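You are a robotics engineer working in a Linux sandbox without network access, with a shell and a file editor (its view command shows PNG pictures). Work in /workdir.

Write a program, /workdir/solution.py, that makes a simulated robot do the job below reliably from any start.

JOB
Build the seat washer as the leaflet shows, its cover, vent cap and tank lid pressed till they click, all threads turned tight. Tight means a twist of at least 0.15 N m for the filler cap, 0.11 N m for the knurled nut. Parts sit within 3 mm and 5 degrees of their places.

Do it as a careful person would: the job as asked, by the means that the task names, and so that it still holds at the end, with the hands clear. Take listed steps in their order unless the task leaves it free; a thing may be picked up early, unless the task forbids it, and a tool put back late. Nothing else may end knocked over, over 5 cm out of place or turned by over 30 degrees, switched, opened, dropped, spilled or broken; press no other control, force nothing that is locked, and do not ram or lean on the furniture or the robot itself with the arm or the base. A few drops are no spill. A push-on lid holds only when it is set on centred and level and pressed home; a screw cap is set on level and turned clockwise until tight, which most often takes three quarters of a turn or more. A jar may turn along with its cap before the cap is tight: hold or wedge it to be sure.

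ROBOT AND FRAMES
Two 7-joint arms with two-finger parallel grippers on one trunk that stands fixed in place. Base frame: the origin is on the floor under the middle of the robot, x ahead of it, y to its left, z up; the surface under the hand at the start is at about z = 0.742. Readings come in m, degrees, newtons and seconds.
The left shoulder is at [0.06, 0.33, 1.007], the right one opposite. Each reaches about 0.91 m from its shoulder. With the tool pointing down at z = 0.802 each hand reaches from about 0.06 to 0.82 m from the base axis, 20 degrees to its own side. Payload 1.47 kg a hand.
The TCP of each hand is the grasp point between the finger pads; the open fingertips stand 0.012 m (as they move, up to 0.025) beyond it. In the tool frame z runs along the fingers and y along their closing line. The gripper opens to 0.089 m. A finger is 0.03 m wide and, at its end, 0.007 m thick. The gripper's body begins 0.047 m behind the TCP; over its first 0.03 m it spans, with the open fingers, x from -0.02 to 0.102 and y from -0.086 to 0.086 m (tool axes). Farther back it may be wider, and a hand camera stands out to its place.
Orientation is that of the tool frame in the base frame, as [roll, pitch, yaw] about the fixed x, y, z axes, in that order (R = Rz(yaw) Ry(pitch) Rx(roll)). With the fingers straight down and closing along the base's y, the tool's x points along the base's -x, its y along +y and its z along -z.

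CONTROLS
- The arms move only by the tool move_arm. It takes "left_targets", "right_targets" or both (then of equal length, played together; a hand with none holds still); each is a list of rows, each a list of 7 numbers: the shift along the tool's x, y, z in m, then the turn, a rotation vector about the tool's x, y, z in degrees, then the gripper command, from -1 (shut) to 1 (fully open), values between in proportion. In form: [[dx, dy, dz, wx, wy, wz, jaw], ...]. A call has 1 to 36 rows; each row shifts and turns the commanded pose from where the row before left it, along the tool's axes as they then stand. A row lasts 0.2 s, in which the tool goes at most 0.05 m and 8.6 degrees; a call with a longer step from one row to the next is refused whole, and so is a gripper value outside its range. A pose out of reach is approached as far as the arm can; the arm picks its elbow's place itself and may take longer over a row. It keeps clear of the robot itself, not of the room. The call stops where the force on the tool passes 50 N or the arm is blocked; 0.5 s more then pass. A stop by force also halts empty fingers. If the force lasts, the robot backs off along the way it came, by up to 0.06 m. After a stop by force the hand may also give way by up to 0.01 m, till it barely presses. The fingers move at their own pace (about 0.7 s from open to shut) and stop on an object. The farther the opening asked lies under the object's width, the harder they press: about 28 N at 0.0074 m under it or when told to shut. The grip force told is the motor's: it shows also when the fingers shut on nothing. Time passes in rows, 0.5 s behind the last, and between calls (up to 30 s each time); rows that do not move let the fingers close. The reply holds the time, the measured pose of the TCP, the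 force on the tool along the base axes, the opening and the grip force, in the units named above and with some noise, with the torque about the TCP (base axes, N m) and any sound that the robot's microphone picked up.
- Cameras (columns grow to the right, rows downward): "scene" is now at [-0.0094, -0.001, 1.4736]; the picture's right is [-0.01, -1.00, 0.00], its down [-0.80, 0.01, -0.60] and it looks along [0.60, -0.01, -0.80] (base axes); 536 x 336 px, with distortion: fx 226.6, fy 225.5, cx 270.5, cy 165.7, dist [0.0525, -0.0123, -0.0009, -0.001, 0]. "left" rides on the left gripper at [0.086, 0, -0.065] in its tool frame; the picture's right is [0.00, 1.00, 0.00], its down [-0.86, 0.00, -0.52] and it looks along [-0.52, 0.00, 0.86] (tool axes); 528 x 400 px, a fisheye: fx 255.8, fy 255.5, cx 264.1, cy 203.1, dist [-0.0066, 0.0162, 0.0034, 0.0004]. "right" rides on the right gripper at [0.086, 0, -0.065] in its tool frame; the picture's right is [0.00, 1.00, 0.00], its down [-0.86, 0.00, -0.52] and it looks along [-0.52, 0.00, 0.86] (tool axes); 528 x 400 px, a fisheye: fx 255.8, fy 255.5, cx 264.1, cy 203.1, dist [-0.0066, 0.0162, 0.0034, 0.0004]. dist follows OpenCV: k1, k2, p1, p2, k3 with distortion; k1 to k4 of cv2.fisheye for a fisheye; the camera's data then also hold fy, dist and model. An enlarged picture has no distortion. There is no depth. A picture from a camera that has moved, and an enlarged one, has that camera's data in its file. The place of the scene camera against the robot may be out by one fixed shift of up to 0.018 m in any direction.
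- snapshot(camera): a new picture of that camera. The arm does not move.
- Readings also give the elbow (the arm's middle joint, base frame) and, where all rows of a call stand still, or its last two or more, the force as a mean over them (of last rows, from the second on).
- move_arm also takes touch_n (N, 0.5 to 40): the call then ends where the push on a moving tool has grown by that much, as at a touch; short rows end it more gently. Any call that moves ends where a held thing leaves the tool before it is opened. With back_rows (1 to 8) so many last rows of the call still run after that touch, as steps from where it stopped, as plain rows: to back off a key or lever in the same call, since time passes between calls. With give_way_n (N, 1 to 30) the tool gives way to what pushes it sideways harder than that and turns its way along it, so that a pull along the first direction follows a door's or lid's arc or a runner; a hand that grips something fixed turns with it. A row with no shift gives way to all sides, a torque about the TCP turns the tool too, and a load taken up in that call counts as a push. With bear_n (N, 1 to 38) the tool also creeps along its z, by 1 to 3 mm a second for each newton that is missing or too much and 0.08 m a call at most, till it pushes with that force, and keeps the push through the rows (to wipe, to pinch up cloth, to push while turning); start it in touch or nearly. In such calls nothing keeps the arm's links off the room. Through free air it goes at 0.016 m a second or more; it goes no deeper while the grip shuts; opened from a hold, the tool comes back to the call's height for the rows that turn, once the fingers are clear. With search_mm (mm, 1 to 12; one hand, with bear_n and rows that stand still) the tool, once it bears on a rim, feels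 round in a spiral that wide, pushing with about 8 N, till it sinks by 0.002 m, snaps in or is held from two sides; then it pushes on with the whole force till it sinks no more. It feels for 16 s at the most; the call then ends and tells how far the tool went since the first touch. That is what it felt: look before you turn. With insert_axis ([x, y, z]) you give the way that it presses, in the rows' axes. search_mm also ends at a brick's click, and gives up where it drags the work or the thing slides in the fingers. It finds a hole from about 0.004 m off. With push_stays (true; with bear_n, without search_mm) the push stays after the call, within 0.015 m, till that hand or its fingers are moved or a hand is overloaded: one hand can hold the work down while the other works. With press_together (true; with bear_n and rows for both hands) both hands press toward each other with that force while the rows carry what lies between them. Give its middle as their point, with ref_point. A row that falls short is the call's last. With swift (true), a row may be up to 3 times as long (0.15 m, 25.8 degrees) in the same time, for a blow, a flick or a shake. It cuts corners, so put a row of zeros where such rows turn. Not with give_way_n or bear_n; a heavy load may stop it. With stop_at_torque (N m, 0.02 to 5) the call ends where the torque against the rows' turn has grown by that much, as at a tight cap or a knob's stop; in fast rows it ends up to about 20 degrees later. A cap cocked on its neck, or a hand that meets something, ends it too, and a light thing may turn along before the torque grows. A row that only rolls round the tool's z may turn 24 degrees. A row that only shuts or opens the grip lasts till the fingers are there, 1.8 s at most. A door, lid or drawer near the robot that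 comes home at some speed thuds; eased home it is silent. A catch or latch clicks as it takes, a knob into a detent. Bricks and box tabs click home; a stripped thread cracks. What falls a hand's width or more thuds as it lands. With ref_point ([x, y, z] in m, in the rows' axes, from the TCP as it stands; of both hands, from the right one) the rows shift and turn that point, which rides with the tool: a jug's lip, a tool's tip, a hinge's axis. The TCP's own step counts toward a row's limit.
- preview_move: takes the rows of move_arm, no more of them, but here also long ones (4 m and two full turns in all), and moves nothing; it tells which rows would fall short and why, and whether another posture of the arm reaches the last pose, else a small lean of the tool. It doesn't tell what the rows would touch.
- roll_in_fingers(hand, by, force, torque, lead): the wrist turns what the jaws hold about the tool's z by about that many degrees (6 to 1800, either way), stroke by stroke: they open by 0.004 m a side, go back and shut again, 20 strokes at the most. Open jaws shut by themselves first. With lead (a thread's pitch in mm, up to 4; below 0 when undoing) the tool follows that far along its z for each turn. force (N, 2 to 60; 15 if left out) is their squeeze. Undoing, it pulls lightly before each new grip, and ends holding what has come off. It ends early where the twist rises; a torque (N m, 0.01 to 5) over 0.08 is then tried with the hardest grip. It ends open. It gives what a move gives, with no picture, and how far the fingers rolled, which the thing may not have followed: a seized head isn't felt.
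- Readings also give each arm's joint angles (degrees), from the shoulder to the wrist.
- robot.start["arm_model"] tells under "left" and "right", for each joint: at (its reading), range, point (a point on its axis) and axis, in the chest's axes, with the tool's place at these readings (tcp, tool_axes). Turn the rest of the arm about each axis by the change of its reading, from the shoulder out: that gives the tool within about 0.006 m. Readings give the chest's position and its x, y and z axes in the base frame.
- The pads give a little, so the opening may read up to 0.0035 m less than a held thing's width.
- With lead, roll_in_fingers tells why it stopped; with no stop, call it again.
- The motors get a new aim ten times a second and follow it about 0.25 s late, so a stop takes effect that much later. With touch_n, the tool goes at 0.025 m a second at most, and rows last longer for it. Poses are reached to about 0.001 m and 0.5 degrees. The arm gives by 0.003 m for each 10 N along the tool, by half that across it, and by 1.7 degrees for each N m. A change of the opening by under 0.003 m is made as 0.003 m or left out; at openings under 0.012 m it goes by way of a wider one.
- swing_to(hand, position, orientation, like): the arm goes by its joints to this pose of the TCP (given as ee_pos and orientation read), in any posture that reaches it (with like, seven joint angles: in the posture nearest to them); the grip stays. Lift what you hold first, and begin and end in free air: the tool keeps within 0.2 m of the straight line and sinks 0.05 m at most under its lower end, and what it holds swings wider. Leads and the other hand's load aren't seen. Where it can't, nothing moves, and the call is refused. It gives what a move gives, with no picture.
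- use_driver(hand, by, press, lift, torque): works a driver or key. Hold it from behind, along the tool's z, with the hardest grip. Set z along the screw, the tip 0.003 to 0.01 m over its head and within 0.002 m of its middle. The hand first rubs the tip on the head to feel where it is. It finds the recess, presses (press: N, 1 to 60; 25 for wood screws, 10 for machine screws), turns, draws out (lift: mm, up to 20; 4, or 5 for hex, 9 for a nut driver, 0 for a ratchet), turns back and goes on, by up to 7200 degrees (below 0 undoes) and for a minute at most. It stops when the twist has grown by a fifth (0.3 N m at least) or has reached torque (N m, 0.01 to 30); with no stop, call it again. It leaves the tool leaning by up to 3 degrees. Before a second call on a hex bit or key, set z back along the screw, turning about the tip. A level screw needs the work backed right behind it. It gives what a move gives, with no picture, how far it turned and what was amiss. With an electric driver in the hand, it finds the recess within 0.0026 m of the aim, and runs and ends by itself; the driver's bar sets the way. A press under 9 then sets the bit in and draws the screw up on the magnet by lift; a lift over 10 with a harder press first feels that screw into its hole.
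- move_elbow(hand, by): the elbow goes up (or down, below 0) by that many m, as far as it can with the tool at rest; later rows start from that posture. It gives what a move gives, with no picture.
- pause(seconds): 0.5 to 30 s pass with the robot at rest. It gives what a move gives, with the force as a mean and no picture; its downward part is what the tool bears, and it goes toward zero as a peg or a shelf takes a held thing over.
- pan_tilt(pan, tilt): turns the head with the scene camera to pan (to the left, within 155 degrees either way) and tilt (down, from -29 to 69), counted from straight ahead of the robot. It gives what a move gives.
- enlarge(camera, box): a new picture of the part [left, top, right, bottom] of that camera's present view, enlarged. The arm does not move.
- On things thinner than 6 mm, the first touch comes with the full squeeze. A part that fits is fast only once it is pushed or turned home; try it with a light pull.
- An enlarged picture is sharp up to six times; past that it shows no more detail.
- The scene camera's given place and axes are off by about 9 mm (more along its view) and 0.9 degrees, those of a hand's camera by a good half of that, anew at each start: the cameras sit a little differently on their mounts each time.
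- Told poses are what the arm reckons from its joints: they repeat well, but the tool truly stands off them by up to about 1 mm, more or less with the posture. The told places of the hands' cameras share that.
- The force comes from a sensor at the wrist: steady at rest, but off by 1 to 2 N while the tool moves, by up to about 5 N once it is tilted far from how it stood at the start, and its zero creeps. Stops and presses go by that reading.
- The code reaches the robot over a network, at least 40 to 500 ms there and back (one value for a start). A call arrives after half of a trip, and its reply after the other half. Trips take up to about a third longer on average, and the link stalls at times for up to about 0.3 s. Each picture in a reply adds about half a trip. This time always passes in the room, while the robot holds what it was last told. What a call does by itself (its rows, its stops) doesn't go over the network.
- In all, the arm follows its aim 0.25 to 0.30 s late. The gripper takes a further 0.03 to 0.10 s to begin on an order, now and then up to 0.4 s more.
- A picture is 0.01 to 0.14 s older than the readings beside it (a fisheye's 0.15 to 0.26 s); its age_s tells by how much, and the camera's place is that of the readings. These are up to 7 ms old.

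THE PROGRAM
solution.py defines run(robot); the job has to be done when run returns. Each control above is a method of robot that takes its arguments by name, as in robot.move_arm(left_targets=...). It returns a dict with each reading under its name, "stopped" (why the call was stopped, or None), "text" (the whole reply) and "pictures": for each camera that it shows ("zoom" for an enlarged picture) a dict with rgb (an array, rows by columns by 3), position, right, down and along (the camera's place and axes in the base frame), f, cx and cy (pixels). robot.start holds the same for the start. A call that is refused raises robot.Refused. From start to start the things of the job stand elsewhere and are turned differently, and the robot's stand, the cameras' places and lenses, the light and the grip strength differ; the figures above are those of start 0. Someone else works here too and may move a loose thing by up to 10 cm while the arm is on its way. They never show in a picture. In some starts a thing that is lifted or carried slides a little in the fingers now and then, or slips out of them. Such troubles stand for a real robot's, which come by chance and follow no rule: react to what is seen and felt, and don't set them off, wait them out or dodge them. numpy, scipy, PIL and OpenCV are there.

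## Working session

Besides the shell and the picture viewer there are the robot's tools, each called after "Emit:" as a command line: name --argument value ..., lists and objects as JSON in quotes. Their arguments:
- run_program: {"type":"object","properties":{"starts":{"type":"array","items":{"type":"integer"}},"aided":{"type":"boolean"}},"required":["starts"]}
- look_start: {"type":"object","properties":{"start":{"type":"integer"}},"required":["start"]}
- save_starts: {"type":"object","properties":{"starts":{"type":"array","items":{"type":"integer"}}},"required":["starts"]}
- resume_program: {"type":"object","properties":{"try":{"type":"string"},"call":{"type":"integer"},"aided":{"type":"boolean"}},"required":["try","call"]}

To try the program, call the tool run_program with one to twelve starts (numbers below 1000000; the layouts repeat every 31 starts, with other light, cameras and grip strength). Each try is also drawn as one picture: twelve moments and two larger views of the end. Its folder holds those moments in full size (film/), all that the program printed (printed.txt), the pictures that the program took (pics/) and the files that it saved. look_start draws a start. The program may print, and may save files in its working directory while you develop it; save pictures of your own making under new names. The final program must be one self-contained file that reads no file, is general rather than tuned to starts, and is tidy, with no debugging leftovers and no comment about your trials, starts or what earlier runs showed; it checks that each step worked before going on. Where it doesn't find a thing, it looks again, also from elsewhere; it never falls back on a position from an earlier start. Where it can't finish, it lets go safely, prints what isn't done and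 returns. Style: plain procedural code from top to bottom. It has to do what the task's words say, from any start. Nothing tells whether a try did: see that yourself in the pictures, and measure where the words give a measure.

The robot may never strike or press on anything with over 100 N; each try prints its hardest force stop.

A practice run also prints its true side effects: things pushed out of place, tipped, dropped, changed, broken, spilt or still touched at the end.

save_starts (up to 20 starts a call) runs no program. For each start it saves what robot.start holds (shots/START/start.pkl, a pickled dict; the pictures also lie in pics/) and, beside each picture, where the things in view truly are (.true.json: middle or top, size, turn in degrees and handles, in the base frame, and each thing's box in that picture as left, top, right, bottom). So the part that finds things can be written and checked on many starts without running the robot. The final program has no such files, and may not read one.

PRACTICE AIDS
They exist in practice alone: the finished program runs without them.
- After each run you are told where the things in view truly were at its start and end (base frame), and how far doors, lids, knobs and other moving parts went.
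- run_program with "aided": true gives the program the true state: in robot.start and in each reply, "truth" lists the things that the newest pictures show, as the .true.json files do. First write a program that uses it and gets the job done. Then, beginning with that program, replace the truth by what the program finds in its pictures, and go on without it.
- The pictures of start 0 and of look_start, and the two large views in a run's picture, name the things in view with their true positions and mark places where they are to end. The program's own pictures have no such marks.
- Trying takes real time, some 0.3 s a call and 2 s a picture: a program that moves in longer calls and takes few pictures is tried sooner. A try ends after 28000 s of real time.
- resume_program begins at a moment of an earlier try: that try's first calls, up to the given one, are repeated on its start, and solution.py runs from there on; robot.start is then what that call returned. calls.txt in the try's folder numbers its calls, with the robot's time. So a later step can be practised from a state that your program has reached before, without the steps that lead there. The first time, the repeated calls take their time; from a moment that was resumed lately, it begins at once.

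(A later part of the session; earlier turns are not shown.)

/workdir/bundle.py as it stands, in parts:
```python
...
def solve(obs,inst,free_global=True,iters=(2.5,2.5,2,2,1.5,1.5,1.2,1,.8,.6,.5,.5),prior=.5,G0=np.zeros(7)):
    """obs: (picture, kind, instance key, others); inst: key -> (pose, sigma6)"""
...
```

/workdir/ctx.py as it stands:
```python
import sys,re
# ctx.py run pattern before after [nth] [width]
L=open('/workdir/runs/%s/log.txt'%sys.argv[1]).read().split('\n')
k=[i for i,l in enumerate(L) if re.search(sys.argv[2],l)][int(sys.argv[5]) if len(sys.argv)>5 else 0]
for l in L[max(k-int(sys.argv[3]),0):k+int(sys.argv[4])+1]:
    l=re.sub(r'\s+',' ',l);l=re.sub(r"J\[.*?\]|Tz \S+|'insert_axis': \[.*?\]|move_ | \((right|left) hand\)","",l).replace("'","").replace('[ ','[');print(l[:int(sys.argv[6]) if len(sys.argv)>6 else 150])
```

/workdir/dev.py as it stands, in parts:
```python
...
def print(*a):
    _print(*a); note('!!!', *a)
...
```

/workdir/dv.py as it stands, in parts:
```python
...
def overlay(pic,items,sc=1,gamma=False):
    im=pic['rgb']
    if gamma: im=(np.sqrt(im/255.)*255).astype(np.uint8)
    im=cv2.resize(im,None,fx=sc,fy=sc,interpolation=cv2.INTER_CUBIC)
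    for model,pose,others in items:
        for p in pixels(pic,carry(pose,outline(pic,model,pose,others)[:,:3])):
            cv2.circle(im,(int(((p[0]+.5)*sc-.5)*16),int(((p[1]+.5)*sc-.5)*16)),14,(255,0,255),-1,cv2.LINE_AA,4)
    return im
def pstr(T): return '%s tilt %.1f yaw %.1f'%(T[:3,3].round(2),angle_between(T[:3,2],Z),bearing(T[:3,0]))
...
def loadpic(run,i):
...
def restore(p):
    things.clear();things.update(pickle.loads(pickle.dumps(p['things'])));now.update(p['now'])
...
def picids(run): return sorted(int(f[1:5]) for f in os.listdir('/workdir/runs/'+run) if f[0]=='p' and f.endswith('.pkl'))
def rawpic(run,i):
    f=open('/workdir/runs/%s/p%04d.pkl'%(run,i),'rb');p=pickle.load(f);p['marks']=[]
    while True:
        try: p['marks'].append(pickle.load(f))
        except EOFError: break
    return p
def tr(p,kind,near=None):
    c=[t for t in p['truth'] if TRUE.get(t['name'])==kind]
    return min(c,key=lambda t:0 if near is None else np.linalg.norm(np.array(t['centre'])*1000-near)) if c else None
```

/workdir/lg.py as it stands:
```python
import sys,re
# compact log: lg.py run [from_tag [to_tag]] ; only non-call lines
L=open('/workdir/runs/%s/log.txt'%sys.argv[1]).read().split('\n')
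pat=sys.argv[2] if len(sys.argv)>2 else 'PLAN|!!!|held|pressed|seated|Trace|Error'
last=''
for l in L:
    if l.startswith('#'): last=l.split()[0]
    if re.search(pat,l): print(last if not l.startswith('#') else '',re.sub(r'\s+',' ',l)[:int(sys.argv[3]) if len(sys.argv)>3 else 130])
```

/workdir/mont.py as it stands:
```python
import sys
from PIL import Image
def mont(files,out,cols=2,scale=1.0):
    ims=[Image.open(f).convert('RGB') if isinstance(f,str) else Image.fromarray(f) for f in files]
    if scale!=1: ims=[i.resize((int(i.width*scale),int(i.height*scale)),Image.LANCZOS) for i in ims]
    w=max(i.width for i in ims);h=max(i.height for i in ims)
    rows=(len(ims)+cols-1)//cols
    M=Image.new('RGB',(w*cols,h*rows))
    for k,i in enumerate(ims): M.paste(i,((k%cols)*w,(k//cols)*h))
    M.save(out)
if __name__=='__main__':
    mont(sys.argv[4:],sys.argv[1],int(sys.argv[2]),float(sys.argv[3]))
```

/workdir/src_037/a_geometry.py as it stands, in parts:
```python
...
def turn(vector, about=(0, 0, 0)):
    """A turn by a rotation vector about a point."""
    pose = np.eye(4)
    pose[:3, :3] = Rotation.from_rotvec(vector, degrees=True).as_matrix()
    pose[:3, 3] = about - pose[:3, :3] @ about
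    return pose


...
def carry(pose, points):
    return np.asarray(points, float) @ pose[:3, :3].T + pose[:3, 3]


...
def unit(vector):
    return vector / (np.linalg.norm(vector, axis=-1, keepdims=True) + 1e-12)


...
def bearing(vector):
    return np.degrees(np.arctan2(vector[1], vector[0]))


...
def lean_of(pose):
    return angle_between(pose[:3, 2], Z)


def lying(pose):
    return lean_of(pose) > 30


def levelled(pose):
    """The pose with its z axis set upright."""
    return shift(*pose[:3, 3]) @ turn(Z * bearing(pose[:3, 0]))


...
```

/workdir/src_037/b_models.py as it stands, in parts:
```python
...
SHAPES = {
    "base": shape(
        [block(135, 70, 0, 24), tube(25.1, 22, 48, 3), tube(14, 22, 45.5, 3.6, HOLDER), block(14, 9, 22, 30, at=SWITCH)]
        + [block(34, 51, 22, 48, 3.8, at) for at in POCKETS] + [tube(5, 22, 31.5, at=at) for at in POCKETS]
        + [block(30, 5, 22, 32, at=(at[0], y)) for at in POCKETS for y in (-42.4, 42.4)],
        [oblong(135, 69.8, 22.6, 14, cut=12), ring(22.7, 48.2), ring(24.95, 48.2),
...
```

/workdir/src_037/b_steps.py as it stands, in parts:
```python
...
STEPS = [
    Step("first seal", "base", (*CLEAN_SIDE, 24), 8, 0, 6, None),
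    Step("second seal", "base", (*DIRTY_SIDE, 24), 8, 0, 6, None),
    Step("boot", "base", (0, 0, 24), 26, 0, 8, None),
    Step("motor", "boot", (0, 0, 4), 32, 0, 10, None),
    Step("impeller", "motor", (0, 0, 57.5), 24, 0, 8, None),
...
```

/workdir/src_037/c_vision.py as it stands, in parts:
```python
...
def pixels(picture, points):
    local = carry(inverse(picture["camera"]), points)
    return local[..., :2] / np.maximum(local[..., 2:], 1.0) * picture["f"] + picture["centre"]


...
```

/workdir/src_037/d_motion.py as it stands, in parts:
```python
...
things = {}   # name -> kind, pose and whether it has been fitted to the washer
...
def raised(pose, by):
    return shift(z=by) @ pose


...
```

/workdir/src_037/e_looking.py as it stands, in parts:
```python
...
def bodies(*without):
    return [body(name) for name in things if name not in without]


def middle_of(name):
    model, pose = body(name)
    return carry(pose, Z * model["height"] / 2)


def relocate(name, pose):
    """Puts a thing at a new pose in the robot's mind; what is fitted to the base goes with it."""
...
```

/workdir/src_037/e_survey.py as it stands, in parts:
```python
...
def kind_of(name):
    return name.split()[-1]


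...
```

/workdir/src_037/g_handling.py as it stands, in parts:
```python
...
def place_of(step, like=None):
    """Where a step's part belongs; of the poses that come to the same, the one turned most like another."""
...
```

View /workdir/v.png

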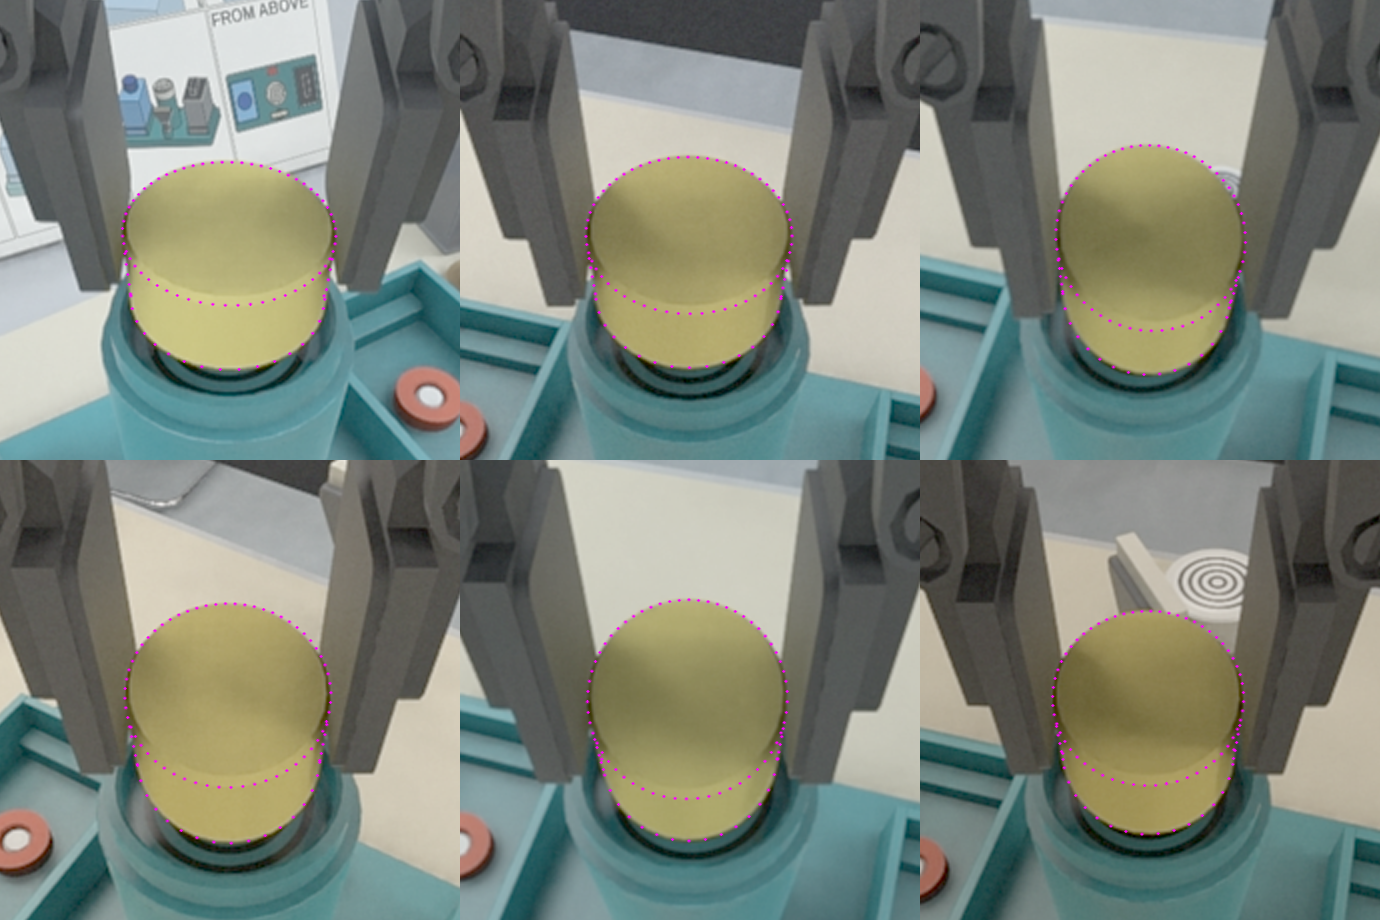

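```bash
cd /workdir && for r in 034_start7 034_start9 037_start11 037_start12; do echo $r; python3 ctx.py $r "PLAN foam" 0 16 0 150 | grep -v 'picture\|swing\|askew\|washer'; done; grep -n '"foam"' src_034/f_planning.py
```

```text
034_start7
PLAN foam final 18 right pinch 43.6 tilt 8 from [573. -216. 742.] roll 3 to [713. -87. 862.] roll 8
#251 554s R 3 [573.3, -216.1, 991.9] F [0.8, 0.3, -0.1]  g 56.8 0.1 
#253 556s R 5 [572.8, -216.1, 872.2] F [0.5, 0.3, 0.3]  g 56.8 0.1 
#254 561s R 19 {touch_n: 5} [571.8, -216.3, 790.9] F [0.6, 0.8, 0.4]  g 56.8 0.0  
 sight foam 0.94 d[0.75 0.31 0.62] r[-0.03 0.27 -0.01] [573.27 -215.98 742.62] tilt 0.3 yaw -0.0
 true-minus-mine foam [0.7 -0. -0.6] true [0.574, -0.216, 0.751] tilt 0 yaw -10.0
#256 563s R 6 {touch_n: 5} [572.6, -216.4, 776.5] F [0.6, 0.4, 0.4]  g 56.8 0.1 
#257 566s R 5 [572.5, -216.4, 776.1] F [0.2, 0.6, 0.3]  g 42.0 2.1 stopped in row 5: the held thing left the tool 
#258 567s R 5 [571.6, -216.8, 805.3] F [0.3, 0.4, 0.1]  g 38.7 0.0 stopped in row 4: the held thing left the tool 
!!! foam: it slipped out of the fingers
#259 570s R 7 [571.9, -216.2, 992.0] F [0.5, 0.3, 0.4]  g 38.7 0.0 
#261 573s R 3 [524.3, -216.9, 1016.6] F [0.4, 0.1, 0.0]  g 88.8 0.1 
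034_start9
PLAN foam final 20 left pinch 43.6 tilt 8 from [570. -123. 742.] roll 59 to [682. 56. 863.] roll -6
#280 608s L 3 [570.4, -123.3, 991.7] F [-0.6, 0.2, 0.5]  g 56.8 0.0 
#282 610s L 5 [569.8, -123.1, 871.7] F [-0.6, 0.0, 0.1]  g 56.8 0.0 
#283 614s L 19 {touch_n: 5} [569.4, -123.1, 791.1] F [-0.7, 0.1, 0.2]  g 56.8 0.0  
 sight foam 0.91 d[-1.16 -0.9 1.15] r[-0.14 0.33 -0.01] [568.84 -124.13 743.15] tilt 0.4 yaw -0.0
 true-minus-mine foam [1.1 0.1 -1.1] true [0.57, -0.124, 0.751] tilt 0 yaw -106.0
#285 617s L 6 {touch_n: 5} [568.8, -124.8, 777.7] F [-0.4, -0.1, 0.2]  g 56.8 0.0 
#286 619s L 5 [568.9, -124.9, 778.4] F [-0.5, 0.1, 1.8]  g 39.6 2.1 
#287 621s L 5 [568.2, -125.2, 807.9] F [-0.7, 0.1, 0.0]  g 38.8 0.1 stopped in row 5: the held thing left the tool 
!!! foam: it slipped out of the fingers
#288 623s L 7 [568.0, -125.0, 992.0] F [-0.4, 0.2, 0.3]  g 38.8 0.1 
#291 630s R 3 [520.5, -125.4, 1016.4] F [-0.2, 0.8, 0.7]  g 88.8 0.1 
037_start11
PLAN foam final 18 right pinch 43.6 tilt 8 from [516. -214. 742.] roll -31 to [648. 29. 864.] roll -1
#349 729s R 3 [516.6, -214.7, 991.7] F [-1.4, -0.4, -0.6]  g 57.9 0.1 
#351 731s R 5 [516.4, -214.8, 872.2] F [-1.0, -0.1, -0.8]  g 57.9 0.0 
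#352 736s R 19 {touch_n: 5} [516.1, -214.5, 789.4] F [-1.4, -0.2, -0.7]  g 57.9 0.1  
 sight foam 0.95 d[0.75 -0.34 1.24] r[0.08 0.3 -0.02] [517.13 -214.7 743.24] tilt 0.3 yaw -0.0
 true-minus-mine foam [-0.2 0.7 -1.2] true [0.517, -0.214, 0.751] tilt 0 yaw -99.0
#354 738s R 6 {touch_n: 5} [517.4, -214.4, 776.8] F [-1.3, -0.2, -0.6]  g 57.9 0.1 
#355 740s R 5 [517.2, -215.4, 777.3] F [-1.2, -0.3, 0.6]  g 36.0 4.5 
#356 742s R 4 [516.7, -215.3, 806.5] F [-1.4, -0.2, -0.8]  g 36.0 4.6 
#357 744s R 12 [592.4, -76.2, 933.3] F [-1.4, -0.3, -0.4]  g 33.9 0.0  stopped in row 8: the held thing left the tool {heard: thud}
!!! foam: it slipped out of the fingers
#358 746s R 5 [592.4, -76.8, 992.9] F [-1.3, -0.2, -0.6]  g 33.9 0.1 
SEEK foam
037_start12
PLAN foam final 17 right pinch 43.6 tilt 0 from [515. -194. 742.] roll 13 to [668. -68. 864.] roll -6
#324 728s R 3 [515.3, -194.1, 992.2] F [-1.4, 0.0, 0.3]  g 57.7 0.0 
#326 730s R 5 [515.4, -193.5, 871.7] F [-1.3, 0.0, 0.0]  g 57.7 0.0 
#327 735s R 19 {touch_n: 5} [515.2, -193.8, 789.0] F [-1.2, -0.2, -0.1]  g 57.7 0.1  
 sight foam 0.94 d[0.56 0.22 1.31] r[-0.05 0.14 0. ] [515.86 -193.69 743.31] tilt 0.1 yaw -0.0
 true-minus-mine foam [-0.9 -0.3 -1.3] true [0.515, -0.194, 0.751] tilt 0 yaw -91.0
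#329 738s R 6 {touch_n: 5} [515.9, -193.7, 775.8] F [-1.3, -0.4, 0.0]  g 57.7 0.0 
#330 740s R 5 [516.3, -193.3, 776.4] F [-1.3, -0.3, 0.9]  g 30.5 18.2 
!!! foam: the fingers missed it
#331 742s R 3 [516.2, -193.3, 776.4] F [-1.4, -0.2, 0.0]  g 40.9 0.8 
#332 744s R 8 [515.7, -193.5, 991.6] F [-1.7, -0.1, -0.1]  g 40.9 1.2 
PLAN foam final 17 right pinch 43.6 tilt 0 from [516. -194. 743.] roll 13 to [668. -68. 864.] roll -6
#334 747s R 3 [515.8, -193.5, 991.8] F [-1.6, 0.2, -0.1]  g 57.7 0.2 {heard: thud}
13:    "foam": [Pinch(43.6, 9, 18, None, 4.5)],
```

```bash
cd /workdir && cat > t40.py <<'E'
exec(open('dv.py').read())
import collections
D=collections.defaultdict(list)
for d in sorted(glob.glob('runs/03[57]_start*')):
    run=d[5:];done=set()
    for i in picids(run):
        p=rawpic(run,i);h=p['now'].get('held');M=dict(p['marks'])
        if not h or 'base' not in M or h[1] not in M or h[1] in done: continue
        name=h[1];done.add(name);step=[s for s in STEPS if s.name==name][0];restore(p);relocate('base',M['base'])
        for n,T in p['marks']:
            if n!='base': things[n]['pose']=T
        kind=kind_of(name);tp=tr(p,kind,middle_of(name));tq=tr(p,step.parent)
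        if not tp or not tq: continue
        seat=place_of(step)
        if step.parent=='base':
            yaw=tq['yaw']+180*round((bearing(things['base']['pose'][:3,0])-tq['yaw'])/180)
            tseat=np.array(tq['centre'])*1000+turn(Z*bearing(things['base']['pose'][:3,0]))[:3,:3]@np.array([*step.place[:2],0])
        else: tseat=np.array(tq['centre'])*1000
        e=(np.array(tp['centre'])*1000-middle_of(name))-(tseat-seat[:3,3])
        fx=unit(p['tool'][:3,0]*(1,1,0));fy=np.cross(fx,Z)
        D[kind].append((e@fx,e@fy,(np.array(tp['centre'])*1000-middle_of(name))[2],(np.array(tp['centre'])*1000-middle_of(name))@fx,(tseat-seat[:3,3])@fx))
for k,v in D.items():
    v=np.array(v);print('%-9s'%k,len(v),'median',np.median(v,0).round(2),'sd',v.std(0).round(2),'x:',np.sort(v[:,0]).round(1)[[0,1,-2,-1]])
E
python3 t40.py
```

```text
seal      43 median [-0.28  0.05 -0.86 -0.19  0.34] sd [1.13 0.4  1.18 1.06 0.37] x: [-5.5 -4.2  0.9  1.1]
boot      20 median [-0.26 -0.18 -0.66 -0.09  0.34] sd [0.46 0.38 0.52 0.35 0.45] x: [-1.1 -0.9  0.7  0.8]
motor     21 median [0.18 0.08 0.17 0.68 0.55] sd [0.63 0.41 0.42 0.37 0.55] x: [-0.9 -0.9  1.1  1.5]
impeller  20 median [-0.57  0.01 -0.22  0.41  0.91] sd [0.5  0.33 0.42 0.32 0.41] x: [-1.7 -1.1  0.3  0.4]
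nut       19 median [-1.23  0.24 -0.64  0.01  1.29] sd [0.62 0.49 0.5  0.39 0.7 ] x: [-2.1 -2.  -0.   0.6]
cover     18 median [-0.02 -0.39 -0.25  0.69  0.61] sd [0.83 0.63 0.54 0.65 0.78] x: [-0.9 -0.8  1.5  2. ]
foam      18 median [-0.8  -0.16 -1.22 -0.16  0.41] sd [0.38 0.28 0.76 0.47 0.41] x: [-1.2 -1.1 -0.  -0. ]
clean     18 median [ 0.33 -0.09 -0.13  0.75  0.37] sd [0.52 0.5  0.27 0.55 0.55] x: [-0.7 -0.4  1.   1.7]
strainer  18 median [-0.19  0.07 -0.68 -0.03  0.29] sd [0.37 0.36 0.36 0.31 0.33] x: [-1.  -0.7  0.2  0.7]
cap       18 median [-0.23 -0.04 -0.29  0.16  0.32] sd [0.56 0.51 0.47 0.36 0.57] x: [-1.6 -0.8  0.7  0.8]
waste     17 median [ 0.55 -0.   -0.14  0.43 -0.15] sd [0.55 0.59 0.52 0.42 0.53] x: [-0.4 -0.3  1.3  1.4]
float     17 median [-0.34 -0.09 -0.77 -0.08  0.34] sd [0.37 0.29 0.37 0.46 0.5 ] x: [-0.9 -0.8  0.3  0.3]
lid       17 median [ 1.02 -0.2   1.02  0.88  0.08] sd [0.65 0.4  0.59 0.59 0.34] x: [-0.7  0.2  1.7  1.9]
nozzle    16 median [ 0.44 -0.08 -0.06  0.4  -0.04] sd [0.89 0.56 0.57 0.92 0.5 ] x: [-0.5 -0.1  2.1  2.4]Traceback (most recent call last):
  File "/workdir/t40.py", line 23, in <module>
    v=np.array(v);print('%-9s'%k,len(v),'median',np.median(v,0).round(2),'sd',v.std(0).round(2),'x:',np.sort(v[:,0]).round(1)[[0,1,-2,-1]])
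                                                                                                     ~~~~~~~~~~~~~~~~~~~~~~~~^^^^^^^^^^^^^
IndexError: index 1 is out of bounds for axis 0 with size 1
```

```bash
cd /workdir && cat bundle.py; cat > t41.py <<'E'
exec(open('dv.py').read())
import collections
D=collections.defaultdict(list)
for d in sorted(glob.glob('runs/03[57]_start*')):
    run=d[5:]
    for i in picids(run):
        p=rawpic(run,i);h=p['now'].get('held');M=dict(p['marks'])
        if h or not M: continue
        restore(p)
        if 'base' in M: relocate('base',M['base'])
        for n,T in p['marks']:
            if n!='base': things[n]['pose']=T
        for name in M:
            kind=kind_of(name);tp=tr(p,kind,middle_of(name))
            if not tp or lying(things[name]['pose']): continue
            e=(np.array(tp['centre'])*1000-middle_of(name))
            fx=unit(p['tool'][:3,0]*(1,1,0));fy=np.cross(fx,Z)
            if np.abs(e[:2]).max()<6: D[kind,'base' in M].append((e@fx,e@fy,e[2],things[name]['pose'][2,3]))
for k,v in sorted(D.items()):
    v=np.array(v);print('%-22s'%(k,),len(v),'median',np.median(v,0).round(2),'mad',(1.48*np.median(np.abs(v-np.median(v,0)),0)).round(2))
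E
python3 t41.py
```

```text
# refit model dims over many pictures:  bundle.py kinds runs...
exec(open('/workdir/dv.py').read())
import scipy.sparse as sp, scipy.sparse.linalg as spl, re
_ring,_oblong,_line,_posts,_shape=ring,oblong,line,posts,shape
class G:
    def __init__(s,f,a,k): s.f,s.a,s.k=f,list(a),k
def rec(f): return lambda *a,**k: G(f,a,k)
ns=dict(globals());ns.update(ring=rec('ring'),oblong=rec('oblong'),line=rec('line'),posts=rec('posts'),shape=lambda so,ed,walls=():dict(ed=ed,walls=walls))
src=open('src/b_models.py').read();exec(src[src.index('CLEAN_SIDE, DIRTY'):src.index('# ---------------------------------------------------------------- the hand')],ns)
REC=ns['SHAPES']
def names(kind):
    out={}
    def key(g,n): return (kind,g.f,tuple(g.a[:n]))
    for g in REC[kind]['ed']:
        n={'ring':2,'oblong':3,'posts':2,'line':0}[g.f]
        g.p=[key(g,n)+(j,) for j in range(n)]
        for j in range(n): out[g.p[j]]=g.a[j]
        at=g.k.get('at',g.a[n+1] if g.f in('ring','oblong') and len(g.a)>n+1 else (0,0));g.at=at
        if at[0]: out[(kind,'atx',abs(at[0]),0)]=abs(at[0])
        if at[1]: out[(kind,'aty',abs(at[1]),0)]=abs(at[1])
    for w in REC[kind]['walls']: out[(kind,'wall',tuple(w[:3]),0)]=w[0]
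    return out
def edges_of(kind,P,local):
    E=[]
    for g in REC[kind]['ed']:
        a=list(g.a);k=dict(g.k);n=len(g.p);a[:n]=[P[q] for q in g.p]
        if any(g.at):
            at=tuple(np.sign(v)*P[(kind,ax,abs(v),0)] if v else 0 for v,ax in zip(g.at,('atx','aty')))
            if 'at' in k: k['at']=at
            else: a[n+1]=at
        E.append(globals()[g.f](*a,**k))
    for w in REC[kind]['walls']:
        r=P[(kind,'wall',tuple(w[:3]),0)];h=max(np.hypot(*local[:2]),1.01*r)
        for s in(-1,1):
            a=np.arctan2(local[1],local[0])+s*np.arccos(r/h);f=r*np.array([np.cos(a),np.sin(a),0]);E.append(line(f+Z*w[1],f+Z*w[2],int(np.clip((w[2]-w[1])/3,3,20)))+(0 if h>1.5*r else np.array([0,0,-999,0,0,0])))
    return np.vstack(E)
def solve(obs,inst,free_global=True,iters=(2.5,2.5,2,2,1.5,1.5,1.2,1,.8,.6,.5,.5),prior=.5,G0=np.zeros(7)):
    """obs: (picture, kind, instance key, others); inst: key -> (pose, sigma6)"""
    P={};[P.update(names(k)) for k in {o[1] for o in obs}];P0=dict(P)
    idx={};sig=[]
    def blk(key,s):
        if key not in idx: idx[key]=len(sig);sig.extend(s)
        return idx[key]
    for q in P: blk(q,[prior])
    blk('G',[1.5]*3+[.3]*3+[.01] if free_global is True else free_global if free_global else [1e-5]*7)
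    for p,kind,key,_ in obs: blk(('m',p['run'],p['hand']),[.4]*3+[.15]*3);blk(('p',p['run'],p['id']),[.45]*3+[.04]*3);blk(('i',key),inst[key][1])
    sig=np.array(sig);x=np.zeros(len(sig));get=lambda key,n=6:x[idx[key]:idx[key]+n]
    D=lambda d:shift(*d[:3])@turn(d[3:6])
    for w in iters:
        rows=[];rs=[];P={q:P0[q]+x[idx[q]] for q in P0};stat={}
        for p,kind,key,others in obs:
            def proj(g,m,j,i,PP=P,E=None):
                cam=shift(*j[:3])@turn(j[3:],p['tool'][:3,3])@p['tool']@D(g+G0)@inverse(p['tool'])@p['camera']@D(m);T0=inst[key][0];T=shift(*i[:3])@turn(i[3:],T0[:3,3])@T0
                pic=dict(p,camera=cam,f=p['f']*(1+g[6]+G0[6]))
                if E is None: E=edges_of(kind,PP,carry(inverse(T),cam[:3,3]))
                return pic,T,E,pixels(pic,carry(T,E[:,:3]))
            keys=['G',('m',p['run'],p['hand']),('p',p['run'],p['id']),('i',key)];v=[get('G',7)]+[get(k) for k in keys[1:]]
            pic,T,E,at=proj(*v);W=carry(T,E[:,:3]);eye=pic['camera'][:3,3]
            ok=in_frame(pic,at)&(E[:,2]>-500)&unhidden(W,eye,SHAPES[kind],T,-.5)
            for b,pl in [(hand_shape(p['gap']),p['tool']),*others]: ok&=unhidden(W,eye,b,pl,-.1)
            if ok.sum()<15: continue
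            sc=pixels_per_mm(pic,T[:3,3]);_,nr=edge_normals(pic,T,E);d,s=nearest_edges(pic,at,nr,max(1.5,w*sc));sca=np.hypot(.3,.1*sc)
            wt=np.sqrt(ok*np.clip((s-1.5)/3,0,1)*min(1,80/ok.sum()))/(1+(d/sca/(1+w))**2)/sca
            J=[];C=[]
            for b,k in enumerate(keys):
                for j in range(len(v[b])):
                    u=[a.copy() for a in v];h=1e-4 if j==6 else .02;u[b][j]+=h;J.append(((proj(*u,E=E)[3]-at)*nr).sum(1)/h);C.append(idx[k]+j)
            for q in P:
                if q[0]==kind:
                    J.append(((proj(*v,PP=dict(P,**{}) | {q:P[q]+.02})[3]-at)*nr).sum(1)/.02);C.append(idx[q])
                    if q[3]==0:
                        m=(np.abs(J[-1])>1e-3)&ok;stat.setdefault(q,[]).extend(((s>2.2)&(np.abs(d)<2.5*sca))[m])
            J=np.array(J).T*wt[:,None];rows.append((C,J.T@J,J.T@(d*wt)));rs.append((d/sca)[ok&(s>2.2)])
        H=np.diag(1/sig**2);b=-x/sig**2
        for C,h,g in rows: H[np.ix_(C,C)]+=h;b[C]+=g
        x+=np.linalg.solve(H,b);print('median',np.median(np.abs(np.concatenate(rs))).round(3),len(rows),flush=True)
    sd=np.sqrt(np.diag(np.linalg.inv(H)));print('global',(get('G',7)+G0).round(4).tolist(),sd[idx['G']:idx['G']+7].round(3).tolist())
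    last=None
    for q in P0:
        if q[:3]!=last: print('\n',q[0],q[1],q[2],'found %.2f:'%np.mean(stat.get(q) or [0]),end=' ');last=q[:3]
        print('%.2f(%.2f)'%(P0[q]+x[idx[q]],sd[idx[q]]),end=' ')
    print()
    return {k:x[i:i+6] for k,i in idx.items() if k[0] in 'mip' and len(k[0])==1}
VP={}
def gather(runs,kinds,far=300,every=1):
    obs=[];inst={}
    for run in runs:
        for i in picids(run)[4::every]:
            p=loadpic(run,i);p['run']=run;restore(p)
            for n in list(things):
                kind=things[n]['kind'];t=tr(p,kind,middle_of(n))
                if kind=='vent' and not things[n]['fitted'] and things[n]['pose'][2,3]<748:
                    VP.setdefault(run,[T for q in [rawpic(run,j) for j in picids(run)] for m,T in q['marks'] if m=='vent'][:1]) if run not in VP else 0
                    if VP[run]: t=dict(centre=tuple((VP[run][0][:3,3]/1000).round(4)+(0,0,.011)),foot_top_z=[.742],tilt=0,yaw=0)
                if kind not in kinds or not t or (p['now']['held'] and p['now']['held'][1]==n): continue
                c=np.array(t['centre'])*1000
                if abs(t['foot_top_z'][0]-.742)>1e-4 or np.linalg.norm(c-middle_of(n))>8 or np.linalg.norm(c-p['camera'][:3,3])>far or 1<t['tilt']<89: continue
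                T=things[n]['pose'];M=SHAPES[kind];key=(run,n,tuple(t['centre']))
                if t['tilt']>45:
                    T=shift(c[0],c[1],742)@turn(Z*t['yaw'])@on_its_side(M)
                else:
                    T=shift(c[0],c[1],742)@turn(Z*t['yaw'])
                    if kind=='base' and T[:3,0]@things[n]['pose'][:3,0]<0: T=T@turn(Z*180)
                    if kind in OBLONG and abs(T[:3,0]@things[n]['pose'][:3,0])<.7: T=T@turn(Z*90)
                oth=bodies(n);F,sh,cnt=refine([(p,M)],T,(1,1,1,.1,.1,.5),oth)
                if sh>.5 and cnt>50: inst.setdefault(key,(T,[2,2,.05,.03,.03,.4] if kind=='vent' else [.4,.4,.05,.03,.03,.4] if t['tilt']<45 else [1,1,.3,.3,.3,.5]));obs.append((p,kind,key,oth))
    return obs,inst
if __name__=='__main__':
    obs,inst=gather(sys.argv[2:],sys.argv[1].split(','),420);print(len(obs))
    r=solve(obs,inst,free_global=False,prior=1)
    for k,v in r.items():
        if k[0]=='m': print(k,v)
('base', True)         466 median [  0.32  -0.11  -0.38 742.38] mad [0.62 0.61 0.58 0.58]
('boot', False)        22 median [  0.14  -0.    -0.55 742.55] mad [0.73 0.36 0.4  0.4 ]
('boot', True)         40 median [  0.51  -0.1   -0.32 766.32] mad [0.57 0.63 0.61 0.61]
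('cap', False)         18 median [  0.26   0.06  -0.41 742.41] mad [0.48 0.5  0.32 0.32]
('cap', True)          54 median [  0.3   -0.04  -0.37 886.02] mad [0.53 0.33 0.39 0.77]
('clean', False)       22 median [  0.45  -0.28  -0.17 742.17] mad [0.38 0.2  0.32 0.32]
('clean', True)        90 median [  0.81  -0.18  -0.39 775.39] mad [0.49 0.44 0.33 0.33]
('cover', False)       3 median [  0.06  -0.35  -0.51 742.51] mad [0.31 0.02 0.   0.  ]
('cover', True)        96 median [  0.18   0.03  -0.31 766.6 ] mad [0.48 0.53 0.65 1.12]
('float', False)       17 median [ -0.3   -0.33  -0.65 742.65] mad [0.39 0.27 0.37 0.36]
('float', True)        17 median [ -0.87  -0.16  -1.91 842.91] mad [0.49 0.4  0.48 0.48]
('foam', False)        23 median [ -0.48  -0.17  -1.28 743.28] mad [0.44 0.43 0.3  0.33]
('foam', True)         24 median [ -0.94  -0.1   -1.98 864.23] mad [0.53 0.59 0.59 0.96]
('impeller', False)    21 median [  0.37  -0.28  -0.3  742.31] mad [0.47 0.69 0.41 0.42]
('impeller', True)     21 median [ -0.06  -0.15  -0.28 828.28] mad [0.43 0.41 0.63 0.63]
('lid', False)         25 median [ -0.31  -0.25   0.66 742.32] mad [0.92 0.43 0.75 1.66]
('lid', True)          47 median [ -0.16  -0.13   0.64 865.95] mad [0.52 0.41 0.5  0.48]
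('motor', False)       29 median [  0.49  -0.29  -0.44 741.94] mad [0.41 0.32 0.3  0.3 ]
('motor', True)        119 median [  0.49   0.06   0.32 770.29] mad [0.74 0.9  0.59 0.64]
('nozzle', False)      20 median [  0.2   -0.24  -0.72 743.06] mad [0.64 0.48 0.4  0.41]
('nozzle', True)       17 median [  0.87   0.03  -0.59 766.86] mad [1.   0.52 0.37 0.35]
('nut', False)         23 median [ -0.22  -0.36  -1.54 743.04] mad [0.39 0.42 0.27 0.27]
('nut', True)          78 median [ -0.09  -0.14  -1.19 843.78] mad [0.62 0.51 0.76 4.33]
('seal', False)        74 median [  0.14  -0.15  -0.67 742.44] mad [0.45 0.43 0.34 0.34]
('seal', True)         43 median [  0.21  -0.07  -1.07 766.83] mad [0.47 0.44 0.48 0.48]
('strainer', False)    18 median [ -0.01  -0.21  -1.12 742.62] mad [0.47 0.21 0.33 0.33]
('strainer', True)     18 median [ -0.26  -0.17  -1.38 874.88] mad [0.49 0.37 0.38 0.38]
('vent', False)        1 median [ -0.31   0.06  -1.99 743.99] mad [0. 0. 0. 0.]
('vent', True)         2 median [ -0.87  -0.2   -1.77 865.77] mad [0.28 0.27 0.23 0.23]
('waste', False)       18 median [  0.03  -0.12  -0.24 742.25] mad [0.25 0.31 0.19 0.19]
('waste', True)        81 median [  0.59  -0.14  -0.44 775.44] mad [0.71 0.63 0.42 0.42]
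```

```bash
cd /workdir && export OMP_NUM_THREADS=1 && cat > t42.py <<'E'
__name__='x';exec(open('bundle.py').read())
runs=[d[5:] for d in sorted(glob.glob('runs/03[57]_start*'))]
kinds=sys.argv[1].split(',')
obs=[];inst={}
for run in runs:
    for i in picids(run):
        p=rawpic(run,i);M=dict(p['marks'])
        if p['now'].get('held') or 'base' in M: continue
        for n,T in M.items():
            kind=kind_of(n)
            if kind not in kinds or lean_of(T)>1 or abs(T[2,3]-742)>2.9 or np.linalg.norm((T-p['camera'])[:3,3])>260: continue
            p=loadpic(run,i);p['run']=run;restore(p);t=tr(p,kind,T[:3,3])
            if kind!='vent' and (not t or t['tilt']>0 or abs(t['foot_top_z'][0]-.742)>1e-4): continue
            T=levelled(raised(T,742.3-T[2,3]));key=(run,n,i)
            if kind!='vent': T[:2,3]=np.array(t['centre'][:2])*1000-unit(p['tool'][:2,0])*.3
            inst[key]=(T,[2,2,.05,.03,.03,.4] if kind=='vent' else [.4,.4,.05,.03,.03,.6]);obs.append((p,kind,key,bodies(n)))
print(len(obs))
solve(obs,inst,free_global=False,prior=.7,iters=(1.5,1.2,1,.8,.6,.5,.5))
E
(python3 t42.py foam,nut,float,strainer,vent > o1.txt &) ; python3 t42.py lid,nozzle,boot,cap,impeller,motor > o2.txt; sleep 5; grep -v median o1.txt o2.txt | cut -d: -f2-
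```

```text
97
global [-0.0, -0.0, 0.0, -0.0, 0.0, -0.0, 0.0] [0.0, 0.0, 0.0, 0.0, 0.0, 0.0, 0.0]

 nut ring (10.75, 13) found 0.98: 10.87(0.02) 12.96(0.19) 
 nut ring (3, 12.9) found 0.79: 3.38(0.01) 12.59(0.19) 
 nut ring (10.7, 0.5) found 0.91: 10.81(0.02) 0.43(0.21) 
 nut wall (10.7, 0, 13) found 0.88: 10.75(0.02) 
 foam ring (21.7, 16.9) found 0.95: 21.96(0.04) 16.79(0.20) 
 foam ring (21.8, 0.9) found 0.89: 21.96(0.04) 1.16(0.23) 
 foam wall (21.7, 1, 16) found 0.97: 21.97(0.04) 
 strainer ring (15.4, 22.7) found 0.92: 15.50(0.03) 22.36(0.19) 
 strainer ring (15.4, 15) found 0.90: 15.52(0.03) 14.94(0.20) 
 strainer ring (11, 0) found 0.56: 10.89(0.06) -0.04(0.25) 
 strainer ring (11.3, 23.2) found 0.97: 11.01(0.02) 23.19(0.18) 
 strainer ring (9.9, 23.2) found 0.97: 9.81(0.02) 23.17(0.18) 
 strainer ring (8.2, 23.2) found 0.97: 8.25(0.02) 23.18(0.18) 
 strainer ring (6.9, 23.2) found 0.97: 7.06(0.01) 23.17(0.18) 
 strainer wall (15.4, 15, 22) found 0.83: 15.34(0.04) 
 float ring (14.9, 18) found 0.93: 14.99(0.03) 17.85(0.21) 
 float ring (5.1, 17.1) found 0.97: 5.21(0.01) 16.89(0.21) 
 float ring (14.8, 1.3) found 0.93: 14.96(0.03) 1.22(0.24) 
 float wall (14.9, 0, 18) found 0.93: 14.96(0.03) 
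 vent ring (29.3, 21) found 0.76: 29.43(0.07) 21.72(0.22) 
 vent ring (29.3, 0) found 0.75: 29.46(0.08) -0.23(0.28) 
 vent ring (26.3, 0) found 0.00: 26.30(0.70) 0.00(0.70) 
 vent ring (21.2, 22.1) found 0.26: 21.10(0.06) 21.34(0.22) 
 vent ring (18.7, 22.1) found 0.83: 18.81(0.05) 23.15(0.21) 
 vent ring (15.85, 22.1) found 0.26: 15.73(0.05) 21.29(0.22) 
 vent ring (13.4, 22.1) found 0.84: 13.53(0.04) 23.15(0.21) 
 vent ring (10.55, 22.1) found 0.25: 10.39(0.04) 21.23(0.22) 
 vent ring (8.1, 22.1) found 0.84: 8.25(0.02) 23.15(0.21) 
 vent wall (29.35, 1, 21) found 0.94: 29.53(0.08) 
119
global [-0.0, -0.0, -0.0, -0.0, 0.0, -0.0, 0.0] [0.0, 0.0, 0.0, 0.0, 0.0, 0.0, 0.0]

 motor ring (17.8, 52.6) found 0.90: 17.79(0.03) 52.39(0.19) 
 motor ring (6, 54.5) found 0.76: 6.03(0.02) 54.01(0.19) 
 motor ring (3, 79.7) found 0.76: 2.99(0.01) 79.52(0.16) 
 motor ring (17.85, 8) found 0.91: 17.73(0.03) 7.39(0.26) 
 motor ring (18, 2.1) found 0.90: 17.86(0.04) 2.00(0.27) 
 motor ring (16, 0) found 0.00: 16.00(0.70) 0.00(0.70) 
 motor wall (17.8, 2, 8) found 0.90: 17.63(0.03) 
 motor wall (17.7, 8, 52) found 0.73: 17.73(0.03) 
 motor wall (3, 58, 79) found 0.88: 2.98(0.01) 
 boot ring (21.3, 35.9) found 0.96: 21.38(0.03) 35.85(0.18) 
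 boot ring (18.2, 35) found 1.00: 18.21(0.03) 34.88(0.18) 
 boot ring (21.2, 1.3) found 0.96: 21.39(0.04) 1.35(0.23) 
 boot wall (21.3, 2, 35) found 1.00: 21.37(0.04) 
 cap ring (20, 24) found 0.78: 19.78(0.04) 23.98(0.21) 
 cap ring (20.9, 23) found 0.95: 20.95(0.04) 22.71(0.21) 
 cap ring (20.7, 0.8) found 0.77: 20.80(0.04) 0.52(0.25) 
 cap ring (20, 0) found 0.73: 20.48(0.05) 0.30(0.26) 
 cap ring (16.6, 0) found 0.00: 16.60(0.70) 0.00(0.70) 
 cap wall (20.8, 1, 23) found 0.83: 20.88(0.04) 
 nozzle oblong (25, 4.1, 87.4) found 0.94: 25.04(0.04) 4.02(0.02) 87.70(0.16) 
 nozzle oblong (25.1, 4.1, 79.9) found 0.82: 25.26(0.04) 4.37(0.03) 80.54(0.17) 
 nozzle oblong (26.7, 7.9, 78.7) found 0.73: 26.95(0.05) 7.75(0.03) 78.06(0.18) 
 nozzle ring (9.7, 0.5) found 0.94: 9.76(0.04) 0.53(0.29) 
 nozzle wall (9.5, 1, 40) found 0.88: 9.70(0.02) 
 impeller ring (23.55, 12) found 0.95: 23.53(0.04) 11.98(0.18) 
 impeller ring (11.75, 12) found 0.96: 11.90(0.02) 11.39(0.18) 
 impeller ring (8.05, 12) found 0.97: 8.08(0.02) 12.01(0.18) 
 impeller ring (2.9, 11.9) found 0.96: 3.40(0.01) 11.64(0.18) 
 impeller ring (23.3, 0.2) found 0.76: 23.55(0.05) 0.57(0.20) 
 impeller ring (3.4, 0) found 0.93: 3.66(0.18) 0.25(0.52) 
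 lid oblong (29.1, 45.9, 11.5) found 0.95: 29.01(0.05) 45.54(0.08) 11.19(0.22) 
 lid oblong (29.5, 46.5, 7.8) found 0.99: 29.69(0.06) 46.51(0.09) 8.59(0.24) 
 lid oblong (7.7, 25.5, 26.9) found 0.94: 7.53(0.02) 25.38(0.05) 26.33(0.20) 
```

```bash
cd /workdir && cat > t43.py <<'E'
exec(open('dv.py').read())
kind=sys.argv[1];ims=[]
for d in sorted(glob.glob('runs/037_start*'))[:int(sys.argv[2])]:
    run=d[5:]
    for i in picids(run):
        p=rawpic(run,i);M=dict(p['marks'])
        if p['now'].get('held') or 'base' in M or kind not in M: continue
        p=loadpic(run,i);restore(p);T=M[kind];print(run,i,pstr(T))
        c=(pixels(p,carry(T,Z*10))*2).astype(int)
        for it in ([(SHAPES[kind],T,bodies(kind))],[]):
            im=np.pad(overlay(p,it,2,False),((400,400),(400,400),(0,0)))
            ims.append(im[c[1]+80:c[1]+720,c[0]+100:c[0]+700][::-1,::-1].copy())
        break
mont(ims[::2]+ims[1::2],'v.png',len(ims)//2,.8)
E
python3 t43.py vent 3; for r in runs/037_start*; do python3 lg.py ${r:5} 'sight vent|askew vent|held vent' 110 | head -3 | tr '\n' ' ' | sed 's/r\[[^]]*\]//g; s/tilt [0-9.]* yaw [-0-9.]*//g'; echo; done
```

```text
037_start11 404 [ 625.05 -170.92  744.09] tilt 0.1 yaw 0.0
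037_start12 358 [ 447.31 -321.11  743.99] tilt 0.1 yaw -0.0
037_start15 292 [ 422.19 -194.07  744.21] tilt 0.1 yaw -0.0
#404  sight vent 0.87 d[ 1.07 -0.25 2.09]  [ 625.05 -170.92 744.09]  #410  held vent 0.78 d[0.24 0.15 0.09]  #416  sight vent 0.77 d[1.05 0.81 1.2 ]  [648.75 29.88 865.55]  
#358  sight vent 0.93 d[ 0.17 -0.35 1.99]  [ 447.31 -321.11 743.99]  #364  held vent 0.89 d[ 0.2 0.1 -0.14]  #370  sight vent 0.94 d[ 0.75 -0.03 0.92]  [667.82 -67.18 865.62]  
#292  sight vent 0.96 d[-0.26 1.05 2.21]  [ 422.19 -194.07 744.21]  #298  held vent 0.92 d[ 0.21 -0.14 -0.15]  #304  sight vent 0.93 d[ 0.51 -0.19 0.62]  [621.26 82.67 865.76]  
#317  sight vent 0.98 d[ 0.37 -0.01 1.92]  [ 381.51 -342.84 743.92]  #323  held vent 0.91 d[-0.1 0.09 0.25]  #329  sight vent 0.98 d[0.76 0.2 1.02]  [586.04 -72.57 865.28]  
#319  sight vent 0.99 d[ 1.39 -0.8 2.59]  [ 514.36 -281.88 744.59]  #325  held vent 0.97 d[ 0.37 0.16 -0.02]  #331  sight vent 0.97 d[ 0.38 -0.11 0.68]  [703.54 -45.14 866.13]  
#298  sight vent 0.98 d[ 0.4 -0.58 2.11]  [ 442.48 -106.53 744.11]  #304  held vent 0.89 d[ 0.28 0.01 -0.26]  #310  sight vent 0.95 d[0.81 0.49 1.06]  [645.79 -89.2 865.84]  
#404  sight vent 0.98 d[ 1.2 -0.53 1.73]  [ 457.05 -415.61 743.73]  #410  held vent 0.85 d[-0.09 0.06 0.14]  #416  sight vent 0.81 d[1.44 0.09 2.03]  [ 722.42 -150.41 866.11]  
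#304  sight vent 0 d[0. 0. 0.]  [ 491.9 -330.8 742. ]  #304  askew vent 0 [ 491.9 -330.8 742. ]  #329  sight vent 0.98 d[2.03 0.53 1.29]  [ 465.77 -251.5 743.29]  
#314  sight vent 0.96 d[-1.93 0.09 1.86]  [ 509.74 -178.09 743.86]  #320  held vent 0.94 d[-0.1 -0.01 0.1 ]  #326  sight vent 0.97 d[ 0.53 -0.3 0.64]  [678.6 72.86 865.31]  
#293  sight vent 0.88 d[-0.36 -0.01 1.91]  [ 545.45 -337.78 743.91]  #299  held vent 0.9 d[ 0.11 0.22 -0.03]  #305  sight vent 0.89 d[0.74 0.7 0.96]  [714.25 -87.49 865.35]  
#373  sight vent 0.97 d[-1.33 0.03 2.16]  [ 530.53 -209.31 744.16]  #379  held vent 0.95 d[ 0.08 0.13 -0.05]  #385  sight vent 0.95 d[0.48 0.27 0.77]  [683.41 56.31 865.88]  
```

View /workdir/v.png

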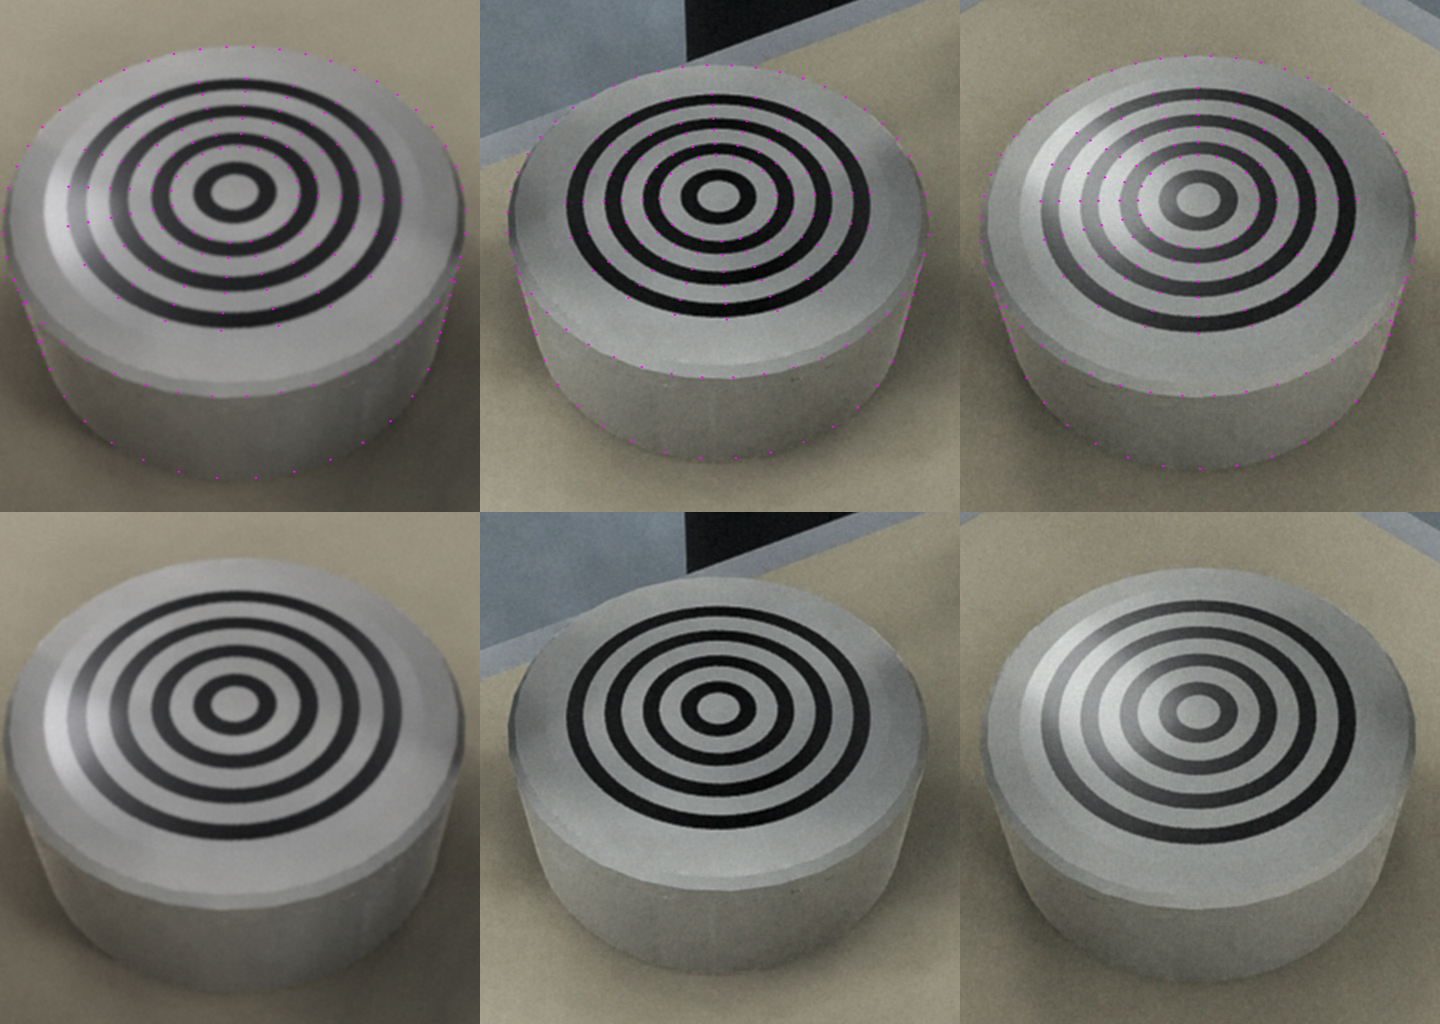

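```bash
cd /workdir && sed -i 's/c\[1\]+80:c\[1\]+720,c\[0\]+100:c\[0\]+700/c[1]+10:c[1]+760,c[0]+130:c[0]+670/; s/overlay(p,it,2,False)/overlay(p,it,2,True)/' t43.py && python3 t43.py lid 4
```

```text
037_start11 586 [ 561.43 -325.19  742.27] tilt 3.6 yaw 100.2
037_start12 561 [ 553.25 -323.21  741.51] tilt 0.2 yaw 100.5
037_start15 498 [ 533.53 -184.45  741.1 ] tilt 0.2 yaw 58.0
037_start31 499 [ 539.03 -372.07  741.  ] tilt 0.0 yaw 62.8
```

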